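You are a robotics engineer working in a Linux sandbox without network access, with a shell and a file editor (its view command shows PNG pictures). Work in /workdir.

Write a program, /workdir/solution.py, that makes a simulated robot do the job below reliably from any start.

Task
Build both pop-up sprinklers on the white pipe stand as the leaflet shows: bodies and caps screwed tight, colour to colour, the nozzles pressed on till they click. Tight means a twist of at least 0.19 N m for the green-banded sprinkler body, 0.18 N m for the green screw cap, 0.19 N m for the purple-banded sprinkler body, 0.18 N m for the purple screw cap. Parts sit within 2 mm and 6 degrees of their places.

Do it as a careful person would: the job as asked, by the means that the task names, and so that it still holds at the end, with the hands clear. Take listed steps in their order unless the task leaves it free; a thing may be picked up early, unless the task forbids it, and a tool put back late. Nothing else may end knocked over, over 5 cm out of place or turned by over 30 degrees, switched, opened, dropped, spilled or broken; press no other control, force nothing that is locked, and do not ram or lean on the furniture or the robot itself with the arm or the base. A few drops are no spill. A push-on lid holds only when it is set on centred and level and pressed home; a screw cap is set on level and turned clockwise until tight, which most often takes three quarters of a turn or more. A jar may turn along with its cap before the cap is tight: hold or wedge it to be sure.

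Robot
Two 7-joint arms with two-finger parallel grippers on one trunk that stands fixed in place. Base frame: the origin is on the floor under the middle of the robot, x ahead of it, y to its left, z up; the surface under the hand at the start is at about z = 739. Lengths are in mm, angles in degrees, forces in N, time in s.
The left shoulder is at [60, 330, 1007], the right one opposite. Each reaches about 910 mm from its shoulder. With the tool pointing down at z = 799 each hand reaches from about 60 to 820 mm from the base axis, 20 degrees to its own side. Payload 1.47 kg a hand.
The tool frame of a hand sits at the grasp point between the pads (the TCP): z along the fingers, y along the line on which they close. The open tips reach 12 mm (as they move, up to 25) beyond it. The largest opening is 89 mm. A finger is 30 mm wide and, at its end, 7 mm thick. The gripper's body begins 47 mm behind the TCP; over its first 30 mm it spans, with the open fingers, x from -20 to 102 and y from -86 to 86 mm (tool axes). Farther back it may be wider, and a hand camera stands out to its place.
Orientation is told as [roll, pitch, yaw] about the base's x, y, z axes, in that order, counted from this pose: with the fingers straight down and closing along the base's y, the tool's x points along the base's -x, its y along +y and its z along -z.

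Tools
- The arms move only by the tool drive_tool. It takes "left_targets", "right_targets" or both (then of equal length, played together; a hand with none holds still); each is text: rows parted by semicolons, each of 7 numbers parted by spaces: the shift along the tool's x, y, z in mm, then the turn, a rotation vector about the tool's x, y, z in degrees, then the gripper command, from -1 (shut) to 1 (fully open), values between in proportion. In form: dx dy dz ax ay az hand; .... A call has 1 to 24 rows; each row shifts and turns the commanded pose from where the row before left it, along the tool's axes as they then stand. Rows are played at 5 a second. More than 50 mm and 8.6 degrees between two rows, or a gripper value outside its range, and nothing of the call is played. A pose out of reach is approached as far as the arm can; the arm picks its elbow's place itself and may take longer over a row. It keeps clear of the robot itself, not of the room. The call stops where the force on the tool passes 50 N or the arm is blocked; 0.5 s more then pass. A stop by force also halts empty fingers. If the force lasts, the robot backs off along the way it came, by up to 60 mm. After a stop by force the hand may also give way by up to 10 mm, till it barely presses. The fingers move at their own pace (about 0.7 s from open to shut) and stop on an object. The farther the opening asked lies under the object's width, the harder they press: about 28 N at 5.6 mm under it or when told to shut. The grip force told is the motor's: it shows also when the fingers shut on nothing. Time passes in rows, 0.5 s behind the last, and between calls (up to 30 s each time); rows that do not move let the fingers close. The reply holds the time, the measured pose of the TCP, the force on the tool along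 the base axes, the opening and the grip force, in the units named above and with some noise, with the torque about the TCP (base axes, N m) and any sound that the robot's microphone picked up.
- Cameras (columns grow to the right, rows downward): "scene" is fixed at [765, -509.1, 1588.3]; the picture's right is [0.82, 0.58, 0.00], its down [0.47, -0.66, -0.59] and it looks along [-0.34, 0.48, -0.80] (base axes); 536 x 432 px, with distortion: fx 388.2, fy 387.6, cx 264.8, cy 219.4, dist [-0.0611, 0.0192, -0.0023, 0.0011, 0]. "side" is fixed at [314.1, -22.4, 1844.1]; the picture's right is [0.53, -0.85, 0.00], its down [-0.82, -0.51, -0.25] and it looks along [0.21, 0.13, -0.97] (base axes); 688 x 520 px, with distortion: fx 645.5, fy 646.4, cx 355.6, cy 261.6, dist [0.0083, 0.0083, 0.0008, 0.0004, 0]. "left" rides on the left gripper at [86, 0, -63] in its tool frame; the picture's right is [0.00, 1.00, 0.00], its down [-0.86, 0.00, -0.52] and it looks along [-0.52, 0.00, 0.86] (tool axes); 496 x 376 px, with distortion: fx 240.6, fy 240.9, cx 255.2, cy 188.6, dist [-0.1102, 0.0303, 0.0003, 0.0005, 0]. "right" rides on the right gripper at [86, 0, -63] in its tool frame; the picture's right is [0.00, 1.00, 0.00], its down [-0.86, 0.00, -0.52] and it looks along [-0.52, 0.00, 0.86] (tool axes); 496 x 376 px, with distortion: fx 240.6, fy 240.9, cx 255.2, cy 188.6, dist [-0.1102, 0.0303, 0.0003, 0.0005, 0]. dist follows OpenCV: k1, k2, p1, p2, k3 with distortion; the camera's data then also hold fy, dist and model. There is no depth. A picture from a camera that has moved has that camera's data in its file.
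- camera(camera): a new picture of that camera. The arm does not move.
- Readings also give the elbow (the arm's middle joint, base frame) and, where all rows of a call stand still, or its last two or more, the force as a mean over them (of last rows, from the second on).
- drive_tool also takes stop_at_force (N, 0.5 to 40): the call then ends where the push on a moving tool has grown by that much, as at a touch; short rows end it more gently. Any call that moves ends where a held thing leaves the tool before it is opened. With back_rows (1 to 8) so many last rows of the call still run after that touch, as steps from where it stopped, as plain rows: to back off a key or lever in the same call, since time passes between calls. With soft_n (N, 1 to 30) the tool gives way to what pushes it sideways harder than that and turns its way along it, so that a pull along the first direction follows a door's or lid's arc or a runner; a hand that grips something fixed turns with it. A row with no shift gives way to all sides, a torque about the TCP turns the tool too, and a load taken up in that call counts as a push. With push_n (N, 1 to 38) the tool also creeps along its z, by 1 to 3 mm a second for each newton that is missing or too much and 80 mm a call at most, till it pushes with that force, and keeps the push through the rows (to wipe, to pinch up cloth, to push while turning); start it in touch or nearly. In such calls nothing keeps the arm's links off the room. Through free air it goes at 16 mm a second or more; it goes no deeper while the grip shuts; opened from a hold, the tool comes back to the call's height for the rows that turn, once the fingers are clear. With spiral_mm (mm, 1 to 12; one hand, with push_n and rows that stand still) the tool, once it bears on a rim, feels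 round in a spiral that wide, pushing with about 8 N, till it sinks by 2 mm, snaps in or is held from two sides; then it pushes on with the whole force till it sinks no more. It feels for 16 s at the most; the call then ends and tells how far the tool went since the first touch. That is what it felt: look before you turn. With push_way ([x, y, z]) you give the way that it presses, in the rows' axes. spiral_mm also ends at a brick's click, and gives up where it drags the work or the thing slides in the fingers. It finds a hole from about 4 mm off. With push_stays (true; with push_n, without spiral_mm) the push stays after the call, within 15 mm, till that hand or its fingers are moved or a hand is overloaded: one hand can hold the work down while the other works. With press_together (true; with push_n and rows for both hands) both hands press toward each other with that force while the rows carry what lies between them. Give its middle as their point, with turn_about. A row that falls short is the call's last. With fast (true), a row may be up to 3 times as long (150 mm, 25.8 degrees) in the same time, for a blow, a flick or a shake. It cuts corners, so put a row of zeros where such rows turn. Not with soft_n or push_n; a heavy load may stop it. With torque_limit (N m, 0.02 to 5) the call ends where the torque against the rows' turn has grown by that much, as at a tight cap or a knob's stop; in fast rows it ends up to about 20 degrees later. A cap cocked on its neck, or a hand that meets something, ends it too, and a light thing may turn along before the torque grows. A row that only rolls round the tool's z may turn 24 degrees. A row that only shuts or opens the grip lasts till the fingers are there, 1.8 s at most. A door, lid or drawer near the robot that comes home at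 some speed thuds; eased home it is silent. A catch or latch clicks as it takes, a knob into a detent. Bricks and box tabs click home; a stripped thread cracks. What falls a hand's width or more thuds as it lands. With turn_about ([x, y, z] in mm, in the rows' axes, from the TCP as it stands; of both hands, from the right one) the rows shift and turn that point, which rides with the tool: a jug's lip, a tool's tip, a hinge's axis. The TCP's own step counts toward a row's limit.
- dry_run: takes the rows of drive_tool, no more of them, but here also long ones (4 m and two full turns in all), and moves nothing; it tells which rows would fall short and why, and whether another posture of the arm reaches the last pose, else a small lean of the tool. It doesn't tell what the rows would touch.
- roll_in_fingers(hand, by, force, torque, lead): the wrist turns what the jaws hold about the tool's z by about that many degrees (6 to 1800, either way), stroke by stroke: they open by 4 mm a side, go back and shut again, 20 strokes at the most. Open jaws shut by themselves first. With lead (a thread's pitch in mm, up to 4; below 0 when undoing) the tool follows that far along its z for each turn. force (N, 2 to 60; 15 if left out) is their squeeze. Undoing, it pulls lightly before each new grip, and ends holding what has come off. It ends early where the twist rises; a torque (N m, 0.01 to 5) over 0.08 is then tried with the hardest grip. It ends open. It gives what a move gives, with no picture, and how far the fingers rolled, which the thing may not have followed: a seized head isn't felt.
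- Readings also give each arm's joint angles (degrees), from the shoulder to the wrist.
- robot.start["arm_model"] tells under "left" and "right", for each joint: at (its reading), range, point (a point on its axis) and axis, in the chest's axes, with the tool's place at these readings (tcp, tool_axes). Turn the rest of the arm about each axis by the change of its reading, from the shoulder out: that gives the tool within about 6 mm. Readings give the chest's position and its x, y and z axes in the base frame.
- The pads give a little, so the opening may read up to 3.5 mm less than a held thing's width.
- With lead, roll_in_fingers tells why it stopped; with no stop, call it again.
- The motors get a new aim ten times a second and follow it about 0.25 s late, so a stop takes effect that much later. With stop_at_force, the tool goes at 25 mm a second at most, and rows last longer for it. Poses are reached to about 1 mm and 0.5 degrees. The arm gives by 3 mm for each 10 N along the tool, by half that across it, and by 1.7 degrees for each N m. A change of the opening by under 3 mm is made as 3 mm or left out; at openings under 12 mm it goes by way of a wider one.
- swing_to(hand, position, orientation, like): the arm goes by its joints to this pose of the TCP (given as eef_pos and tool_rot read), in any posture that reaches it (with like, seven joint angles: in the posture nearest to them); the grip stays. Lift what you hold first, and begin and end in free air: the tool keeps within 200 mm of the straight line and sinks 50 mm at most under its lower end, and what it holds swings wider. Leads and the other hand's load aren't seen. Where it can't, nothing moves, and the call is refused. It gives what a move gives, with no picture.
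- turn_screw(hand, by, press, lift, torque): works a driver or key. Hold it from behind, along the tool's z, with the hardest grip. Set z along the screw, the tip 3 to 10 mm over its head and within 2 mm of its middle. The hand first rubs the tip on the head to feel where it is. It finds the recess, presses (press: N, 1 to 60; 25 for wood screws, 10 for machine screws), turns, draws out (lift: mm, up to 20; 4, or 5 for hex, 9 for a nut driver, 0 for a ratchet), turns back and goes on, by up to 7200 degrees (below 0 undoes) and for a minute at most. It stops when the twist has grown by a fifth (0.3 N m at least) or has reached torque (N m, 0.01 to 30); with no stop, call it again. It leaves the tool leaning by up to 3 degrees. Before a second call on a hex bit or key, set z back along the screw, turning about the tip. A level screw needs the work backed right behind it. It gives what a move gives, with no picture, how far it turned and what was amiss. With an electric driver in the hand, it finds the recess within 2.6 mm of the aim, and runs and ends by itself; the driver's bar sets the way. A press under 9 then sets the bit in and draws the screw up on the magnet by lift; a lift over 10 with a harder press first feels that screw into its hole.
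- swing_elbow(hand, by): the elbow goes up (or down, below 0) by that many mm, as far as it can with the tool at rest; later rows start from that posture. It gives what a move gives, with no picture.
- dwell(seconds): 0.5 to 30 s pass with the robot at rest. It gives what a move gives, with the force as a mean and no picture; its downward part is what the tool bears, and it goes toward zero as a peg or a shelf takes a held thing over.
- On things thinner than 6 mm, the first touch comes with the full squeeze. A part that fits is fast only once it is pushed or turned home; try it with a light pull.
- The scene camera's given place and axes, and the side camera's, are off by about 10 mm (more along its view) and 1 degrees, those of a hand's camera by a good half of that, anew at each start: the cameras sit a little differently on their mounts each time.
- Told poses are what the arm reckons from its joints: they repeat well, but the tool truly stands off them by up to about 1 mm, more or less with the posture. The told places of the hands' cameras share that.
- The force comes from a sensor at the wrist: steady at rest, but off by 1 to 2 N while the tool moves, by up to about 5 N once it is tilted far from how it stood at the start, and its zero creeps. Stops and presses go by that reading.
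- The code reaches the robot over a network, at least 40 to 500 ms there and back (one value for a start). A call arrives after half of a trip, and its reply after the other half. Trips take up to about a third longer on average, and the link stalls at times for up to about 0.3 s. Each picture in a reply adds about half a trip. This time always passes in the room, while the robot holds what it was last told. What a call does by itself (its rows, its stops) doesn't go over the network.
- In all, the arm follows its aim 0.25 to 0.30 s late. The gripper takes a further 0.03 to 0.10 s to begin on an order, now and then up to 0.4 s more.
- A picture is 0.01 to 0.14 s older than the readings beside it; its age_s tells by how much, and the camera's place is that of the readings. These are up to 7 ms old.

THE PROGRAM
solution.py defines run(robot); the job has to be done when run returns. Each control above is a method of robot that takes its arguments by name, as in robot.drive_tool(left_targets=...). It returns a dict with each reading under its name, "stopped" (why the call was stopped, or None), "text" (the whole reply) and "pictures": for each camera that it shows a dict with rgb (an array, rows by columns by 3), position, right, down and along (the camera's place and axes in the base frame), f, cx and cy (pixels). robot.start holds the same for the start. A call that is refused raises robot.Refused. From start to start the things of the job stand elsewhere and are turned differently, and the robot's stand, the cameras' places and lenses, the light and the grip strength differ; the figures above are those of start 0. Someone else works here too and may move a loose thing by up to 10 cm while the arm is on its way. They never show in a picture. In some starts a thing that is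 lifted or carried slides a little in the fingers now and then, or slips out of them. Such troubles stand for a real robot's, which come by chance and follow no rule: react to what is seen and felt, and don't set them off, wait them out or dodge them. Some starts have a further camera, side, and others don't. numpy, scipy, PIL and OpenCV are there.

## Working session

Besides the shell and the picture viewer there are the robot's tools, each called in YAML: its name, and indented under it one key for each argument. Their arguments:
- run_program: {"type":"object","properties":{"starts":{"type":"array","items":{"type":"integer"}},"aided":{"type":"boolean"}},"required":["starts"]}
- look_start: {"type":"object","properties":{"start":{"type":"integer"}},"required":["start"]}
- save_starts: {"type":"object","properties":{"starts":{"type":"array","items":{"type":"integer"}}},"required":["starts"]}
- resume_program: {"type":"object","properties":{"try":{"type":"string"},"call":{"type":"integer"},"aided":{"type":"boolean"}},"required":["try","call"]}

Start 0 reads:
time_s: 0.0
left_eef_pos: [417.6, 199.8, 1039.4]
left_tool_rot: [0.0, 0.0, 0.0]
left_ft_force: [0.0, 0.0, 0.0]
left_ft_torque: [0.0, 0.0, 0.0]
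left_gripper_width: 88.7
left_gripper_force: 0.1
left_joint angles: [93.9, -41.2, -54.6, 122.1, -32.6, 85.6, -130.0]
left_elbow: [114.1, 496.9, 1246.9]
right_eef_pos: [382.1, -85.1, 1082.6]
right_tool_rot: [0.0, 0.0, 0.0]
right_ft_force: [0.0, 0.0, 0.0]
right_ft_torque: [0.0, 0.0, 0.0]
right_gripper_width: 88.7
right_gripper_force: 0.0
right_joint angles: [45.2, -14.4, -6.9, 112.8, -1.7, 81.5, -141.2]
right_elbow: [48.9, -349.9, 1304.1]
chest position: [-0.3, 0.0, 1006.9]
chest axes: [[1.0, -0.0001, 0.0], [0.0001, 1.0, 0.0], [0.0, 0.0, 1.0]]
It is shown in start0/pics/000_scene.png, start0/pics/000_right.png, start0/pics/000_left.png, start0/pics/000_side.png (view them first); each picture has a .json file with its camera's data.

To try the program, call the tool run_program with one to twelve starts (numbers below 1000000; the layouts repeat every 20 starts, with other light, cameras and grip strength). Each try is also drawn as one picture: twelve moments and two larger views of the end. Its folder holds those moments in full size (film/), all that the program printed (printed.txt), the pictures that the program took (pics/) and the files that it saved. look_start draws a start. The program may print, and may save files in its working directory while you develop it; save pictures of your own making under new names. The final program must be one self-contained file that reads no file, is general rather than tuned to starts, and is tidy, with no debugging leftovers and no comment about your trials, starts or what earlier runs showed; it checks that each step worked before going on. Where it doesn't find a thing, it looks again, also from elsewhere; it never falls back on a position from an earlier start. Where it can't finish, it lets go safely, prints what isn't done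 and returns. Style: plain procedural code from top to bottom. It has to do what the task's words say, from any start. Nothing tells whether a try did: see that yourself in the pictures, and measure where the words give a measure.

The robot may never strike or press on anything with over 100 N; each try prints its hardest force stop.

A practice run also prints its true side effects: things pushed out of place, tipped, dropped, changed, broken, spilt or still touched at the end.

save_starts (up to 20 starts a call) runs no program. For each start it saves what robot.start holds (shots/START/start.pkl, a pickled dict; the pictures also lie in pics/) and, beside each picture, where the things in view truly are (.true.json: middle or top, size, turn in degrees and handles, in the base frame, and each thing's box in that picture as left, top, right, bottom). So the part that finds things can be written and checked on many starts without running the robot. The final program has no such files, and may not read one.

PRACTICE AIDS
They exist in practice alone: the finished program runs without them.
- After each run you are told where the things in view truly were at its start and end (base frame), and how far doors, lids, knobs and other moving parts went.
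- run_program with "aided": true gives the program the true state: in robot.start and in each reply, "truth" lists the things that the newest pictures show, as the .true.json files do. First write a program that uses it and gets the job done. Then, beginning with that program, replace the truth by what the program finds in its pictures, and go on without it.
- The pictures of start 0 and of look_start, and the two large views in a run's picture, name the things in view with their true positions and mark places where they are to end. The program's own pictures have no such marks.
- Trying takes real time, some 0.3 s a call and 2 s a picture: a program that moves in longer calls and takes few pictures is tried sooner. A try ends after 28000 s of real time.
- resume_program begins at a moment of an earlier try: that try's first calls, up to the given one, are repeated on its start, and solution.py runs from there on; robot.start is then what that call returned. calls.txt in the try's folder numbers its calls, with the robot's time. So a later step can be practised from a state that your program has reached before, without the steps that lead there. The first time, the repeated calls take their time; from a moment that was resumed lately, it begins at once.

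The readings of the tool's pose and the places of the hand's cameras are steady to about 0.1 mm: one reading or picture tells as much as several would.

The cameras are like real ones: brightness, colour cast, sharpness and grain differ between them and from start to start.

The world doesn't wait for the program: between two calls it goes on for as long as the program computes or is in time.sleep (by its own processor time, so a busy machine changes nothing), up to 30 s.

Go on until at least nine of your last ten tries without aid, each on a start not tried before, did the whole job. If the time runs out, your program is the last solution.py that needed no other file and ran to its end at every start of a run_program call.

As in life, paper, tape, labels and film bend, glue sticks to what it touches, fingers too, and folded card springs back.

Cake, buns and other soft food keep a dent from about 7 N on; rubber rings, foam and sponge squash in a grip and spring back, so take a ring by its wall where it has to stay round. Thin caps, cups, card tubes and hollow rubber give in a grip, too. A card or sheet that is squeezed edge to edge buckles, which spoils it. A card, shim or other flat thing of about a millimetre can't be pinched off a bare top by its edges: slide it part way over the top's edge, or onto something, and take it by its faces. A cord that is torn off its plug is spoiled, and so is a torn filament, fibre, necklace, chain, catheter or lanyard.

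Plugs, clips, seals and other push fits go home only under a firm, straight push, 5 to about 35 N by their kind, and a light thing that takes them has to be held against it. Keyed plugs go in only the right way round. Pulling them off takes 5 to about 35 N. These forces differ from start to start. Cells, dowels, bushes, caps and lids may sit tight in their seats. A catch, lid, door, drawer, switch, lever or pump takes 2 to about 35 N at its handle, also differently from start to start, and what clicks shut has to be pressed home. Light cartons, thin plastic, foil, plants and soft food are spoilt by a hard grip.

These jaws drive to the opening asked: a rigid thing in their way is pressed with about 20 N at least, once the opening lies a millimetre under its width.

```bash
cd /workdir && ls -laR . | head -50 && cat start0/pics/*.json; nproc; free -g; python3 -V
```

```text
.:
total 16
drwxr-xr-x  4 agent agent 4096 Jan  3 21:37 .
drwxr-xr-x 22 root  root  4096 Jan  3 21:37 ..
drwxr-xr-x  2 agent agent 4096 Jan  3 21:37 pics
drwxr-xr-x  3 agent agent 4096 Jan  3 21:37 start0

./pics:
total 8
drwxr-xr-x 2 agent agent 4096 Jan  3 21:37 .
drwxr-xr-x 4 agent agent 4096 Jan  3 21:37 ..

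./start0:
total 12
drwxr-xr-x 3 agent agent 4096 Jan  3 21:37 .
drwxr-xr-x 4 agent agent 4096 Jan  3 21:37 ..
drwxr-xr-x 2 agent agent 4096 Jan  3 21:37 pics

./start0/pics:
total 1340
drwxr-xr-x 2 agent agent   4096 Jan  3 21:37 .
drwxr-xr-x 3 agent agent   4096 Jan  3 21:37 ..
-rw-r--r-- 1 agent agent    272 Jan  1  1970 000_left.json
-rw-r--r-- 1 agent agent 278967 Jan  1  1970 000_left.png
-rw-r--r-- 1 agent agent    272 Jan  1  1970 000_right.json
-rw-r--r-- 1 agent agent 255219 Jan  1  1970 000_right.png
-rw-r--r-- 1 agent agent    274 Jan  1  1970 000_scene.json
-rw-r--r-- 1 agent agent 356403 Jan  1  1970 000_scene.png
-rw-r--r-- 1 agent agent    272 Jan  1  1970 000_side.json
-rw-r--r-- 1 agent agent 444017 Jan  1  1970 000_side.png
{"position": [330.5, 200.3, 1102.4], "right": [0.0004, 1.0, -0.0008], "down": [0.8556, 0.0001, 0.5176], "along": [0.5176, -0.0009, -0.8556], "f": 240.6, "cx": 255.2, "cy": 188.6, "fy": 240.9, "dist": [-0.1102, 0.0303, 0.0003, 0.0005, 0], "model": "radial", "age_s": 0.081}{"position": [296.8, -85.2, 1144.9], "right": [0.0003, 1.0, -0.0012], "down": [0.8561, 0.0003, 0.5168], "along": [0.5168, -0.0013, -0.8561], "f": 240.6, "cx": 255.2, "cy": 188.6, "fy": 240.9, "dist": [-0.1102, 0.0303, 0.0003, 0.0005, 0], "model": "radial", "age_s": 0.074}{"position": [765.0, -509.1, 1588.3], "right": [0.8157, 0.5785, 0.0], "down": [0.4653, -0.656, -0.5943], "along": [-0.3438, 0.4847, -0.8042], "f": 388.2, "cx": 264.8, "cy": 219.4, "fy": 387.6, "dist": [-0.0611, 0.0192, -0.0023, 0.0011, 0], "model": "radial", "age_s": 0.087}{"position": [314.1, -22.4, 1844.1], "right": [0.5261, -0.8504, 0.0], "down": [-0.8232, -0.5092, -0.2511], "along": [0.2136, 0.1321, -0.968], "f": 645.5, "cx": 355.6, "cy": 261.6, "fy": 646.4, "dist": [0.0083, 0.0083, 0.0008, 0.0004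, 0], "model": "radial", "age_s": 0.067}2
               total        used        free      shared  buff/cache   available
Mem:               3           0           3           0           0           3
Swap:              0           0           0
Python 3.13.15
```

View /workdir/start0/pics/000_scene.png

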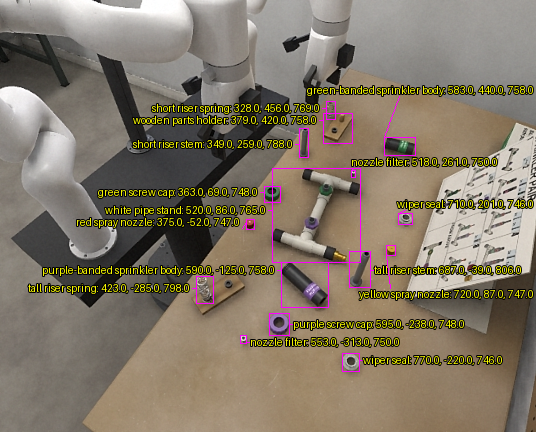

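View /workdir/start0/pics/000_right.png

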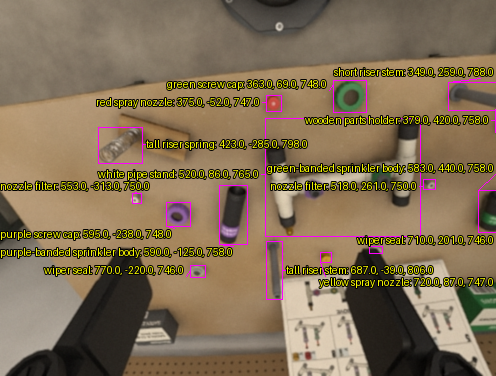

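View /workdir/start0/pics/000_left.png

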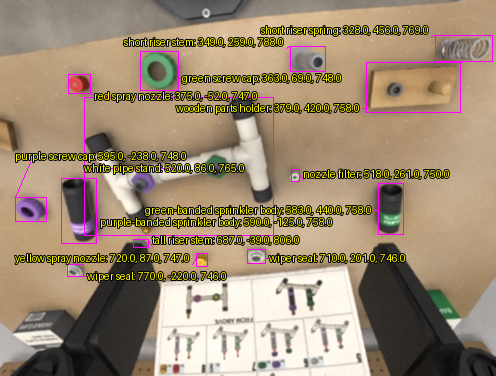

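View /workdir/start0/pics/000_side.png

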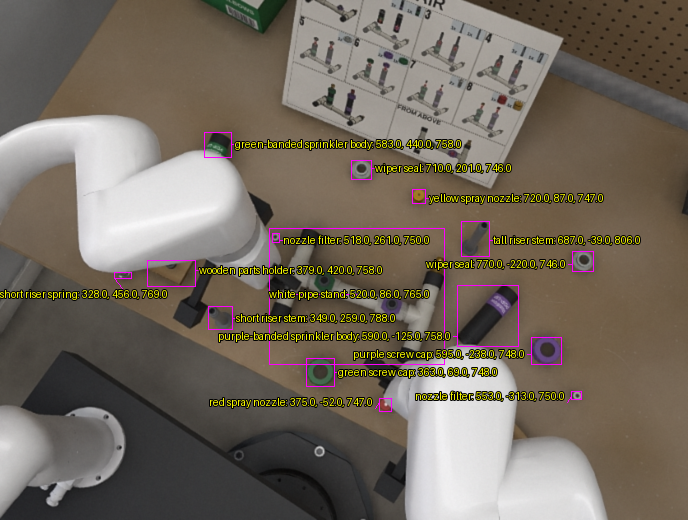

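save_starts:
  starts: [0,1,2,3,4,5,6,7,8,9,10,11,12,13,14,15,16,17,18,19]

```text
shots/0: start.pkl, pics/000_scene.true.json, pics/000_right.true.json, pics/000_left.true.json, pics/000_side.true.json
shots/1: start.pkl, pics/000_scene.true.json, pics/000_right.true.json, pics/000_left.true.json, pics/000_side.true.json
shots/2: start.pkl, pics/000_scene.true.json, pics/000_right.true.json, pics/000_left.true.json, pics/000_side.true.json
shots/3: start.pkl, pics/000_scene.true.json, pics/000_right.true.json, pics/000_left.true.json, pics/000_side.true.json
shots/4: start.pkl, pics/000_scene.true.json, pics/000_right.true.json, pics/000_left.true.json, pics/000_side.true.json
shots/5: start.pkl, pics/000_scene.true.json, pics/000_right.true.json, pics/000_left.true.json, pics/000_side.true.json
shots/6: start.pkl, pics/000_scene.true.json, pics/000_right.true.json, pics/000_left.true.json, pics/000_side.true.json
shots/7: start.pkl, pics/000_scene.true.json, pics/000_right.true.json, pics/000_left.true.json, pics/000_side.true.json
shots/8: start.pkl, pics/000_scene.true.json, pics/000_right.true.json, pics/000_left.true.json, pics/000_side.true.json
shots/9: start.pkl, pics/000_scene.true.json, pics/000_right.true.json, pics/000_left.true.json, pics/000_side.true.json
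shots/10: start.pkl, pics/000_scene.true.json, pics/000_right.true.json, pics/000_left.true.json, pics/000_side.true.json
shots/11: start.pkl, pics/000_scene.true.json, pics/000_right.true.json, pics/000_left.true.json, pics/000_side.true.json
shots/12: start.pkl, pics/000_scene.true.json, pics/000_right.true.json, pics/000_left.true.json, pics/000_side.true.json
shots/13: start.pkl, pics/000_scene.true.json, pics/000_right.true.json, pics/000_left.true.json, pics/000_side.true.json
shots/14: start.pkl, pics/000_scene.true.json, pics/000_right.true.json, pics/000_left.true.json, pics/000_side.true.json
shots/15: start.pkl, pics/000_scene.true.json, pics/000_right.true.json, pics/000_left.true.json, pics/000_side.true.json
shots/16: start.pkl, pics/000_scene.true.json, pics/000_right.true.json, pics/000_left.true.json, pics/000_side.true.json
shots/17: start.pkl, pics/000_scene.true.json, pics/000_right.true.json, pics/000_left.true.json, pics/000_side.true.json
shots/18: start.pkl, pics/000_scene.true.json, pics/000_right.true.json, pics/000_left.true.json, pics/000_side.true.json
shots/19: start.pkl, pics/000_scene.true.json, pics/000_right.true.json, pics/000_left.true.json, pics/000_side.true.json
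```

```bash
cd /workdir && ls shots/0 shots/0/pics; cat shots/0/pics/000_scene.true.json; echo; python3 -c "
import pickle
s=pickle.load(open('shots/0/start.pkl','rb'))
for k,v in s.items():
    if k=='pictures':
        for c,p in v.items(): print(c,{kk:(vv.shape if kk=='rgb' else vv) for kk,vv in p.items()})
    else: print(k,v)
"; pip list 2>/dev/null
```

```text
shots/0:
pics
start.pkl

shots/0/pics:
000_left.json
000_left.png
000_left.true.json
000_right.json
000_right.png
000_right.true.json
000_scene.json
000_scene.png
000_scene.true.json
000_side.json
000_side.png
000_side.true.json
{"time_s": 0.0, "things": [{"name": "white pipe stand", "centre": [520.0, 86.0, 765.0], "size": [263.0, 194.0, 53.0], "yaw": -78.0, "tilt": 0, "foot_top_z": [739.0, 792.0], "box": [272, 168, 360, 262]}, {"name": "short riser stem", "centre": [349.0, 259.0, 788.0], "size": [30.0, 30.0, 99.0], "yaw": 155.0, "tilt": 0, "foot_top_z": [739.0, 838.0], "box": [299, 128, 308, 157]}, {"name": "short riser spring", "centre": [328.0, 456.0, 769.0], "size": [23.0, 22.0, 60.0], "yaw": -28.0, "tilt": 0, "foot_top_z": [739.0, 798.0], "box": [326, 101, 335, 119]}, {"name": "wiper seal", "centre": [710.0, 201.0, 746.0], "size": [36.0, 36.0, 14.0], "yaw": 146.0, "tilt": 0, "foot_top_z": [739.0, 753.0], "box": [398, 213, 412, 224]}, {"name": "nozzle filter", "centre": [518.0, 261.0, 750.0], "size": [13.0, 13.0, 22.0], "yaw": -48.0, "tilt": 0, "foot_top_z": [739.0, 761.0], "box": [351, 170, 355, 177]}, {"name": "tall riser stem", "centre": [687.0, -39.0, 806.0], "size": [30.0, 30.0, 134.0], "yaw": 101.0, "tilt": 0, "foot_top_z": [739.0, 873.0], "box": [349, 251, 370, 287]}, {"name": "tall riser spring", "centre": [423.0, -285.0, 798.0], "size": [23.0, 22.0, 94.0], "yaw": -108.0, "tilt": 0, "foot_top_z":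 [751.0, 845.0], "box": [196, 276, 213, 303]}, {"name": "wiper seal", "centre": [770.0, -220.0, 746.0], "size": [36.0, 36.0, 14.0], "yaw": 34.0, "tilt": 0, "foot_top_z": [739.0, 753.0], "box": [342, 353, 359, 371]}, {"name": "nozzle filter", "centre": [553.0, -313.0, 750.0], "size": [13.0, 13.0, 22.0], "yaw": 98.0, "tilt": 0, "foot_top_z": [739.0, 761.0], "box": [240, 335, 246, 343]}, {"name": "green-banded sprinkler body", "centre": [583.0, 440.0, 758.0], "size": [37.0, 37.0, 85.0], "yaw": 14.0, "tilt": 90, "foot_top_z": [739.0, 776.0], "box": [384, 137, 415, 155]}, {"name": "green screw cap", "centre": [363.0, 69.0, 748.0], "size": [46.0, 46.0, 18.0], "yaw": 111.0, "tilt": 0, "foot_top_z": [739.0, 757.0], "box": [264, 186, 280, 202]}, {"name": "yellow spray nozzle", "centre": [720.0, 87.0, 747.0], "size": [21.0, 21.0, 17.0], "yaw": 92.0, "tilt": 0, "foot_top_z": [739.0, 756.0], "box": [386, 245, 395, 255]}, {"name": "purple-banded sprinkler body", "centre": [590.0, -125.0, 758.0], "size": [37.0, 37.0, 120.0], "yaw": -12.0, "tilt": 90, "foot_top_z": [739.0, 776.0], "box": [281, 262, 328, 307]}, {"name": "purple screw cap", "centre": [595.0, -238.0, 748.0], "size": [46.0, 46.0, 18.0], "yaw": 77.0, "tilt": 0, "foot_top_z": [739.0, 757.0], "box": [269, 313, 289, 335]}, {"name": "red spray nozzle", "centre": [375.0, -52.0, 747.0], "size": [21.0, 21.0, 17.0], "yaw": 107.0, "tilt": 0, "foot_top_z": [739.0, 756.0], "box": [246, 219, 254, 229]}, {"name": "wooden parts holder", "centre": [379.0, 420.0, 758.0], "size": [120.0, 50.0, 38.0], "yaw": -84.0, "tilt": 0, "foot_top_z": [739.0, 777.0], "box": [323, 113, 352, 143]}]}
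stopped None
text time_s: 0.0
left_eef_pos: [417.6, 199.8, 1039.4]
left_tool_rot: [0.0, 0.0, 0.0]
left_ft_force: [0.0, 0.0, 0.0]
left_ft_torque: [0.0, 0.0, 0.0]
left_gripper_width: 88.7
left_gripper_force: 0.1
left_joint angles: [93.9, -41.2, -54.6, 122.1, -32.6, 85.6, -130.0]
left_elbow: [114.1, 496.9, 1246.9]
right_eef_pos: [382.1, -85.1, 1082.6]
right_tool_rot: [0.0, 0.0, 0.0]
right_ft_force: [0.0, 0.0, 0.0]
right_ft_torque: [0.0, 0.0, 0.0]
right_gripper_width: 88.7
right_gripper_force: 0.0
right_joint angles: [45.2, -14.4, -6.9, 112.8, -1.7, 81.5, -141.2]
right_elbow: [48.9, -349.9, 1304.1]
chest position: [-0.3, 0.0, 1006.9]
chest axes: [[1.0, -0.0001, 0.0], [0.0001, 1.0, 0.0], [0.0, 0.0, 1.0]]
time_s 0.0
left_eef_pos [417.6, 199.8, 1039.4]
left_tool_rot [0.0, 0.0, 0.0]
left_ft_force [0.0, 0.0, 0.0]
left_ft_torque [0.0, 0.0, 0.0]
left_gripper_width 88.7
left_gripper_force 0.1
left_joint angles [93.9, -41.2, -54.6, 122.1, -32.6, 85.6, -130.0]
left_elbow [114.1, 496.9, 1246.9]
right_eef_pos [382.1, -85.1, 1082.6]
right_tool_rot [0.0, 0.0, 0.0]
right_ft_force [0.0, 0.0, 0.0]
right_ft_torque [0.0, 0.0, 0.0]
right_gripper_width 88.7
right_gripper_force 0.0
right_joint angles [45.2, -14.4, -6.9, 112.8, -1.7, 81.5, -141.2]
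right_elbow [48.9, -349.9, 1304.1]
chest position [-0.3, 0.0, 1006.9]
chest axes [[1.0, -0.0001, 0.0], [0.0001, 1.0, 0.0], [0.0, 0.0, 1.0]]
scene {'position': array([ 765. , -509.1, 1588.3]), 'right': array([0.8157, 0.5785, 0.    ]), 'down': array([ 0.4653, -0.656 , -0.5943]), 'along': array([-0.3438,  0.4847, -0.8042]), 'f': 388.2, 'cx': 264.8, 'cy': 219.4, 'fy': 387.6, 'dist': array([-0.0611,  0.0192, -0.0023,  0.0011,  0.    ]), 'model': 'radial', 'age_s': 0.087, 'rgb': (432, 536, 3)}
right {'position': array([ 296.8,  -85.2, 1144.9]), 'right': array([ 3.0e-04,  1.0e+00, -1.2e-03]), 'down': array([8.561e-01, 3.000e-04, 5.168e-01]), 'along': array([ 0.5168, -0.0013, -0.8561]), 'f': 240.6, 'cx': 255.2, 'cy': 188.6, 'fy': 240.9, 'dist': array([-0.1102,  0.0303,  0.0003,  0.0005,  0.    ]), 'model': 'radial', 'age_s': 0.074, 'rgb': (376, 496, 3)}
left {'position': array([ 330.5,  200.3, 1102.4]), 'right': array([ 4.e-04,  1.e+00, -8.e-04]), 'down': array([8.556e-01, 1.000e-04, 5.176e-01]), 'along': array([ 0.5176, -0.0009, -0.8556]), 'f': 240.6, 'cx': 255.2, 'cy': 188.6, 'fy': 240.9, 'dist': array([-0.1102,  0.0303,  0.0003,  0.0005,  0.    ]), 'model': 'radial', 'age_s': 0.081, 'rgb': (376, 496, 3)}
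side {'position': array([ 314.1,  -22.4, 1844.1]), 'right': array([ 0.5261, -0.8504,  0.    ]), 'down': array([-0.8232, -0.5092, -0.2511]), 'along': array([ 0.2136,  0.1321, -0.968 ]), 'f': 645.5, 'cx': 355.6, 'cy': 261.6, 'fy': 646.4, 'dist': array([0.0083, 0.0083, 0.0008, 0.0004, 0.    ]), 'model': 'radial', 'age_s': 0.067, 'rgb': (520, 688, 3)}
arm_model {'left': {'at': [93.87, -41.24, -54.61, 122.12, -32.62, 85.6, -129.97], 'range': [[-175.0, 175.0], [-116.0, 118.0], [-175.0, 175.0], [-3.0, 181.0], [-175.0, 175.0], [-95.0, 178.0], [-175.0, 175.0]], 'point': [[60.0, 330.0, 0.0], [60.0, 330.0, 0.0], [73.0, 522.7, 220.3], [114.2, 497.0, 240.4], [368.7, 258.2, 279.2], [368.7, 258.2, 279.2], [417.5, 199.9, 182.2]], 'axis': [[0.0, 0.0, -1.0], [0.9977, -0.0675, 0.0], [-0.0445, -0.6577, -0.752], [0.6192, 0.5726, -0.5374], [-0.6403, 0.7643, 0.0766], [0.7666, 0.6422, 0.0001], [-0.0002, 0.0, 1.0]], 'slides': [False, False, False, False, False, False, False], 'tcp': [417.6, 199.9, 32.5], 'tool_axes': [[-1.0, 0.0002, -0.0002], [0.0002, 1.0, 0.0], [0.0002, 0.0, -1.0]]}, 'right': {'at': [45.2, -14.39, -6.87, 112.84, -1.72, 81.49, -141.19], 'range': [[-175.0, 175.0], [-116.0, 118.0], [-175.0, 175.0], [-3.0, 181.0], [-175.0, 175.0], [-95.0, 178.0], [-175.0, 175.0]], 'point': [[60.0, -330.0, 0.0], [60.0, -330.0, 0.0], [8.7, -381.7, 283.8], [48.7, -350.3, 296.8], [323.1, -132.7, 322.5], [323.1, -132.7, 322.5], [382.3, -85.1, 225.4]], 'axis': [[0.0, 0.0, 1.0], [-0.7095, 0.7047, 0.0], [-0.1751, -0.1763, 0.9686], [-0.6228, 0.7818, 0.0297], [0.7707, 0.6196, -0.1486], [-0.6266, 0.7794, 0.0], [-0.0005, -0.0004, -1.0]], 'slides': [False, False, False, False, False, False, False], 'tcp': [382.2, -85.1, 75.6], 'tool_axes': [[-1.0, 0.0003, 0.0005], [0.0003, 1.0, -0.0004], [-0.0005, -0.0004, -1.0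]]}}
```

look_start:
  start: 1

```text
time_s: 0.0
left_eef_pos: [447.3, 470.5, 1085.0]
left_tool_rot: [-0.1, 0.0, 0.1]
left_ft_force: [0.0, 0.0, 0.0]
left_ft_torque: [0.0, 0.0, 0.0]
left_gripper_width: 88.7
left_gripper_force: 0.0
left_joint angles: [-67.5, -17.6, 40.1, 110.8, 11.4, 83.0, 150.0]
left_elbow: [71.9, 271.0, 1297.9]
right_eef_pos: [459.7, -51.7, 1030.2]
right_tool_rot: [0.1, 0.0, 0.0]
right_ft_force: [0.0, 0.0, 0.0]
right_ft_torque: [0.0, 0.0, 0.0]
right_gripper_width: 88.7
right_gripper_force: 0.0
right_joint angles: [30.6, 1.6, 4.3, 104.7, -0.1, 73.6, -145.1]
right_elbow: [109.9, -296.0, 1298.0]
chest position: [-0.0, -0.0, 1006.9]
chest axes: [[1.0, 0.0, 0.0], [0.0, 1.0, 0.0], [0.0, 0.0, 1.0]]
pictures: runs/002_start1/pics/000_scene.png, runs/002_start1/pics/000_right.png, runs/002_start1/pics/000_left.png, runs/002_start1/pics/000_side.png
```

```bash
cd /workdir && mkdir -p dev v && cat > dev/mont.py <<'E'
import sys
from PIL import Image
def mont(files,out,cols=2,scale=1.0):
    ims=[Image.open(f).convert('RGB') if isinstance(f,str) else Image.fromarray(f) for f in files]
    ims=[i.resize((int(i.width*scale),int(i.height*scale)),Image.LANCZOS) for i in ims]
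    w=max(i.width for i in ims);h=max(i.height for i in ims)
    rows=(len(ims)+cols-1)//cols
    M=Image.new('RGB',(w*cols,h*rows))
    for k,i in enumerate(ims): M.paste(i,((k%cols)*w,(k//cols)*h))
    M.save(out)
if __name__=='__main__':
    mont(sys.argv[4:],sys.argv[1],int(sys.argv[2]),float(sys.argv[3]))
E
python3 dev/mont.py v/a.png 3 1 shots/{0,1,2,3,4,5,6,7,8}/pics/000_scene.png
python3 dev/mont.py v/b.png 3 1 shots/{0,1,2,3,4,5}/pics/000_side.png
python3 - <<'E'
import json,glob
for s in range(20):
    T={}
    for f in glob.glob(f'shots/{s}/pics/*.true.json'):
        for t in json.load(open(f))['things']:
            T[(t['name'],tuple(t['centre']))]=t
    print('---',s)
    for k in sorted(T):
        t=T[k]; print('  ',t['name'],t['centre'],t['size'],t['yaw'],t['tilt'],t['foot_top_z'],{a:b for a,b in t.items() if a not in('name','centre','size','yaw','tilt','foot_top_z','box')} or '') if s<4 else None
E
```

```text
--- 0
   green screw cap [363.0, 69.0, 748.0] [46.0, 46.0, 18.0] 111.0 0 [739.0, 757.0] 
   green-banded sprinkler body [583.0, 440.0, 758.0] [37.0, 37.0, 85.0] 14.0 90 [739.0, 776.0] 
   nozzle filter [518.0, 261.0, 750.0] [13.0, 13.0, 22.0] -48.0 0 [739.0, 761.0] 
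   nozzle filter [553.0, -313.0, 750.0] [13.0, 13.0, 22.0] 98.0 0 [739.0, 761.0] 
   purple screw cap [595.0, -238.0, 748.0] [46.0, 46.0, 18.0] 77.0 0 [739.0, 757.0] 
   purple-banded sprinkler body [590.0, -125.0, 758.0] [37.0, 37.0, 120.0] -12.0 90 [739.0, 776.0] 
   red spray nozzle [375.0, -52.0, 747.0] [21.0, 21.0, 17.0] 107.0 0 [739.0, 756.0] 
   short riser spring [328.0, 456.0, 769.0] [23.0, 22.0, 60.0] -28.0 0 [739.0, 798.0] 
   short riser stem [349.0, 259.0, 788.0] [30.0, 30.0, 99.0] 155.0 0 [739.0, 838.0] 
   tall riser spring [423.0, -285.0, 798.0] [23.0, 22.0, 94.0] -108.0 0 [751.0, 845.0] 
   tall riser stem [687.0, -39.0, 806.0] [30.0, 30.0, 134.0] 101.0 0 [739.0, 873.0] 
   white pipe stand [520.0, 86.0, 765.0] [263.0, 194.0, 53.0] -78.0 0 [739.0, 792.0] 
   wiper seal [710.0, 201.0, 746.0] [36.0, 36.0, 14.0] 146.0 0 [739.0, 753.0] 
   wiper seal [770.0, -220.0, 746.0] [36.0, 36.0, 14.0] 34.0 0 [739.0, 753.0] 
   wooden parts holder [379.0, 420.0, 758.0] [120.0, 50.0, 38.0] -84.0 0 [739.0, 777.0] 
   yellow spray nozzle [720.0, 87.0, 747.0] [21.0, 21.0, 17.0] 92.0 0 [739.0, 756.0] 
--- 1
   green screw cap [539.0, 519.0, 749.0] [46.0, 46.0, 18.0] 12.0 0 [740.0, 758.0] 
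   green-banded sprinkler body [561.0, 335.0, 759.0] [37.0, 37.0, 85.0] -130.0 90 [740.0, 777.0] 
   nozzle filter [462.0, -91.0, 751.0] [13.0, 13.0, 22.0] 63.0 0 [740.0, 762.0] 
   nozzle filter [664.0, 270.0, 751.0] [13.0, 13.0, 22.0] -68.0 0 [740.0, 762.0] 
   purple screw cap [465.0, -175.0, 749.0] [46.0, 46.0, 18.0] 44.0 0 [740.0, 758.0] 
   purple-banded sprinkler body [700.0, 300.0, 759.0] [37.0, 37.0, 120.0] 95.0 90 [740.0, 777.0] 
   red spray nozzle [739.0, -83.0, 748.0] [21.0, 21.0, 17.0] -68.0 0 [740.0, 757.0] 
   short riser spring [529.0, 416.0, 770.0] [23.0, 22.0, 60.0] -40.0 0 [740.0, 799.0] 
   short riser stem [345.0, 283.0, 789.0] [30.0, 30.0, 99.0] -177.0 0 [740.0, 839.0] 
   tall riser spring [573.0, -296.0, 799.0] [23.0, 22.0, 94.0] -105.0 0 [752.0, 846.0] 
   tall riser stem [745.0, 74.0, 807.0] [30.0, 30.0, 134.0] -89.0 0 [740.0, 874.0] 
   white pipe stand [498.0, 100.0, 766.0] [263.0, 194.0, 53.0] 137.0 0 [740.0, 793.0] 
   wiper seal [399.0, 605.0, 747.0] [36.0, 36.0, 14.0] 24.0 0 [740.0, 754.0] 
   wiper seal [747.0, -272.0, 747.0] [36.0, 36.0, 14.0] 51.0 0 [740.0, 754.0] 
   wooden parts holder [389.0, 448.0, 759.0] [120.0, 50.0, 38.0] -84.0 0 [740.0, 778.0] 
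   yellow spray nozzle [714.0, 432.0, 748.0] [21.0, 21.0, 17.0] -71.0 0 [740.0, 757.0] 
--- 2
   green screw cap [503.0, 589.0, 758.0] [46.0, 46.0, 18.0] 151.0 0 [749.0, 767.0] 
   green-banded sprinkler body [693.0, 498.0, 768.0] [37.0, 37.0, 85.0] -35.0 90 [749.0, 787.0] 
   nozzle filter [362.0, 504.0, 760.0] [13.0, 13.0, 22.0] -55.0 0 [749.0, 771.0] 
   nozzle filter [546.0, -167.0, 760.0] [13.0, 13.0, 22.0] -100.0 0 [749.0, 771.0] 
   purple screw cap [430.0, 166.0, 758.0] [46.0, 46.0, 18.0] 55.0 0 [749.0, 767.0] 
   purple-banded sprinkler body [500.0, -31.0, 768.0] [37.0, 37.0, 120.0] 67.0 90 [749.0, 787.0] 
   red spray nozzle [600.0, -171.0, 758.0] [21.0, 21.0, 17.0] 132.0 0 [749.0, 766.0] 
   short riser spring [432.0, 255.0, 779.0] [23.0, 22.0, 60.0] -39.0 0 [749.0, 809.0] 
   short riser stem [450.0, 449.0, 799.0] [30.0, 30.0, 99.0] -71.0 0 [749.0, 848.0] 
   tall riser spring [452.0, -212.0, 809.0] [23.0, 22.0, 94.0] -78.0 0 [761.0, 856.0] 
   tall riser stem [684.0, -46.0, 816.0] [30.0, 30.0, 134.0] 18.0 0 [749.0, 883.0] 
   white pipe stand [619.0, 214.0, 776.0] [263.0, 194.0, 53.0] 9.0 0 [749.0, 802.0] 
   wiper seal [569.0, 384.0, 756.0] [36.0, 36.0, 14.0] -126.0 0 [749.0, 763.0] 
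   wiper seal [654.0, -140.0, 756.0] [36.0, 36.0, 14.0] -44.0 0 [749.0, 763.0] 
   wooden parts holder [446.0, -183.0, 768.0] [120.0, 50.0, 38.0] -78.0 0 [749.0, 787.0] 
   yellow spray nozzle [351.0, 304.0, 758.0] [21.0, 21.0, 17.0] -109.0 0 [749.0, 766.0] 
--- 3
   green screw cap [804.0, 431.0, 746.0] [46.0, 46.0, 18.0] -30.0 0 [737.0, 755.0] 
   green-banded sprinkler body [420.0, 170.0, 755.0] [37.0, 37.0, 85.0] -95.0 90 [737.0, 774.0] 
   nozzle filter [507.0, -215.0, 748.0] [13.0, 13.0, 22.0] 124.0 0 [737.0, 759.0] 
   nozzle filter [544.0, 488.0, 748.0] [13.0, 13.0, 22.0] -157.0 0 [737.0, 759.0] 
   purple screw cap [437.0, 36.0, 746.0] [46.0, 46.0, 18.0] -86.0 0 [737.0, 755.0] 
   purple-banded sprinkler body [634.0, -320.0, 755.0] [37.0, 37.0, 120.0] -142.0 90 [737.0, 774.0] 
   red spray nozzle [416.0, -231.0, 745.0] [21.0, 21.0, 17.0] -123.0 0 [737.0, 754.0] 
   short riser spring [481.0, 152.0, 766.0] [23.0, 22.0, 60.0] -163.0 0 [737.0, 796.0] 
   short riser stem [901.0, 318.0, 786.0] [30.0, 30.0, 99.0] -22.0 0 [737.0, 836.0] 
   tall riser spring [457.0, -414.0, 796.0] [23.0, 22.0, 94.0] -122.0 0 [749.0, 843.0] 
   tall riser stem [735.0, -67.0, 804.0] [30.0, 30.0, 134.0] 118.0 0 [737.0, 871.0] 
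   white pipe stand [592.0, -8.0, 763.0] [263.0, 194.0, 53.0] -103.0 0 [737.0, 790.0] 
   wiper seal [430.0, -59.0, 744.0] [36.0, 36.0, 14.0] 32.0 0 [737.0, 751.0] 
   wiper seal [545.0, 217.0, 744.0] [36.0, 36.0, 14.0] 101.0 0 [737.0, 751.0] 
   wooden parts holder [473.0, -388.0, 756.0] [120.0, 50.0, 38.0] -122.0 0 [737.0, 775.0] 
   yellow spray nozzle [691.0, 164.0, 745.0] [21.0, 21.0, 17.0] 52.0 0 [737.0, 754.0] 
--- 4
--- 5
--- 6
--- 7
--- 8
--- 9
--- 10
--- 11
--- 12
--- 13
--- 14
--- 15
--- 16
--- 17
--- 18
--- 19
```

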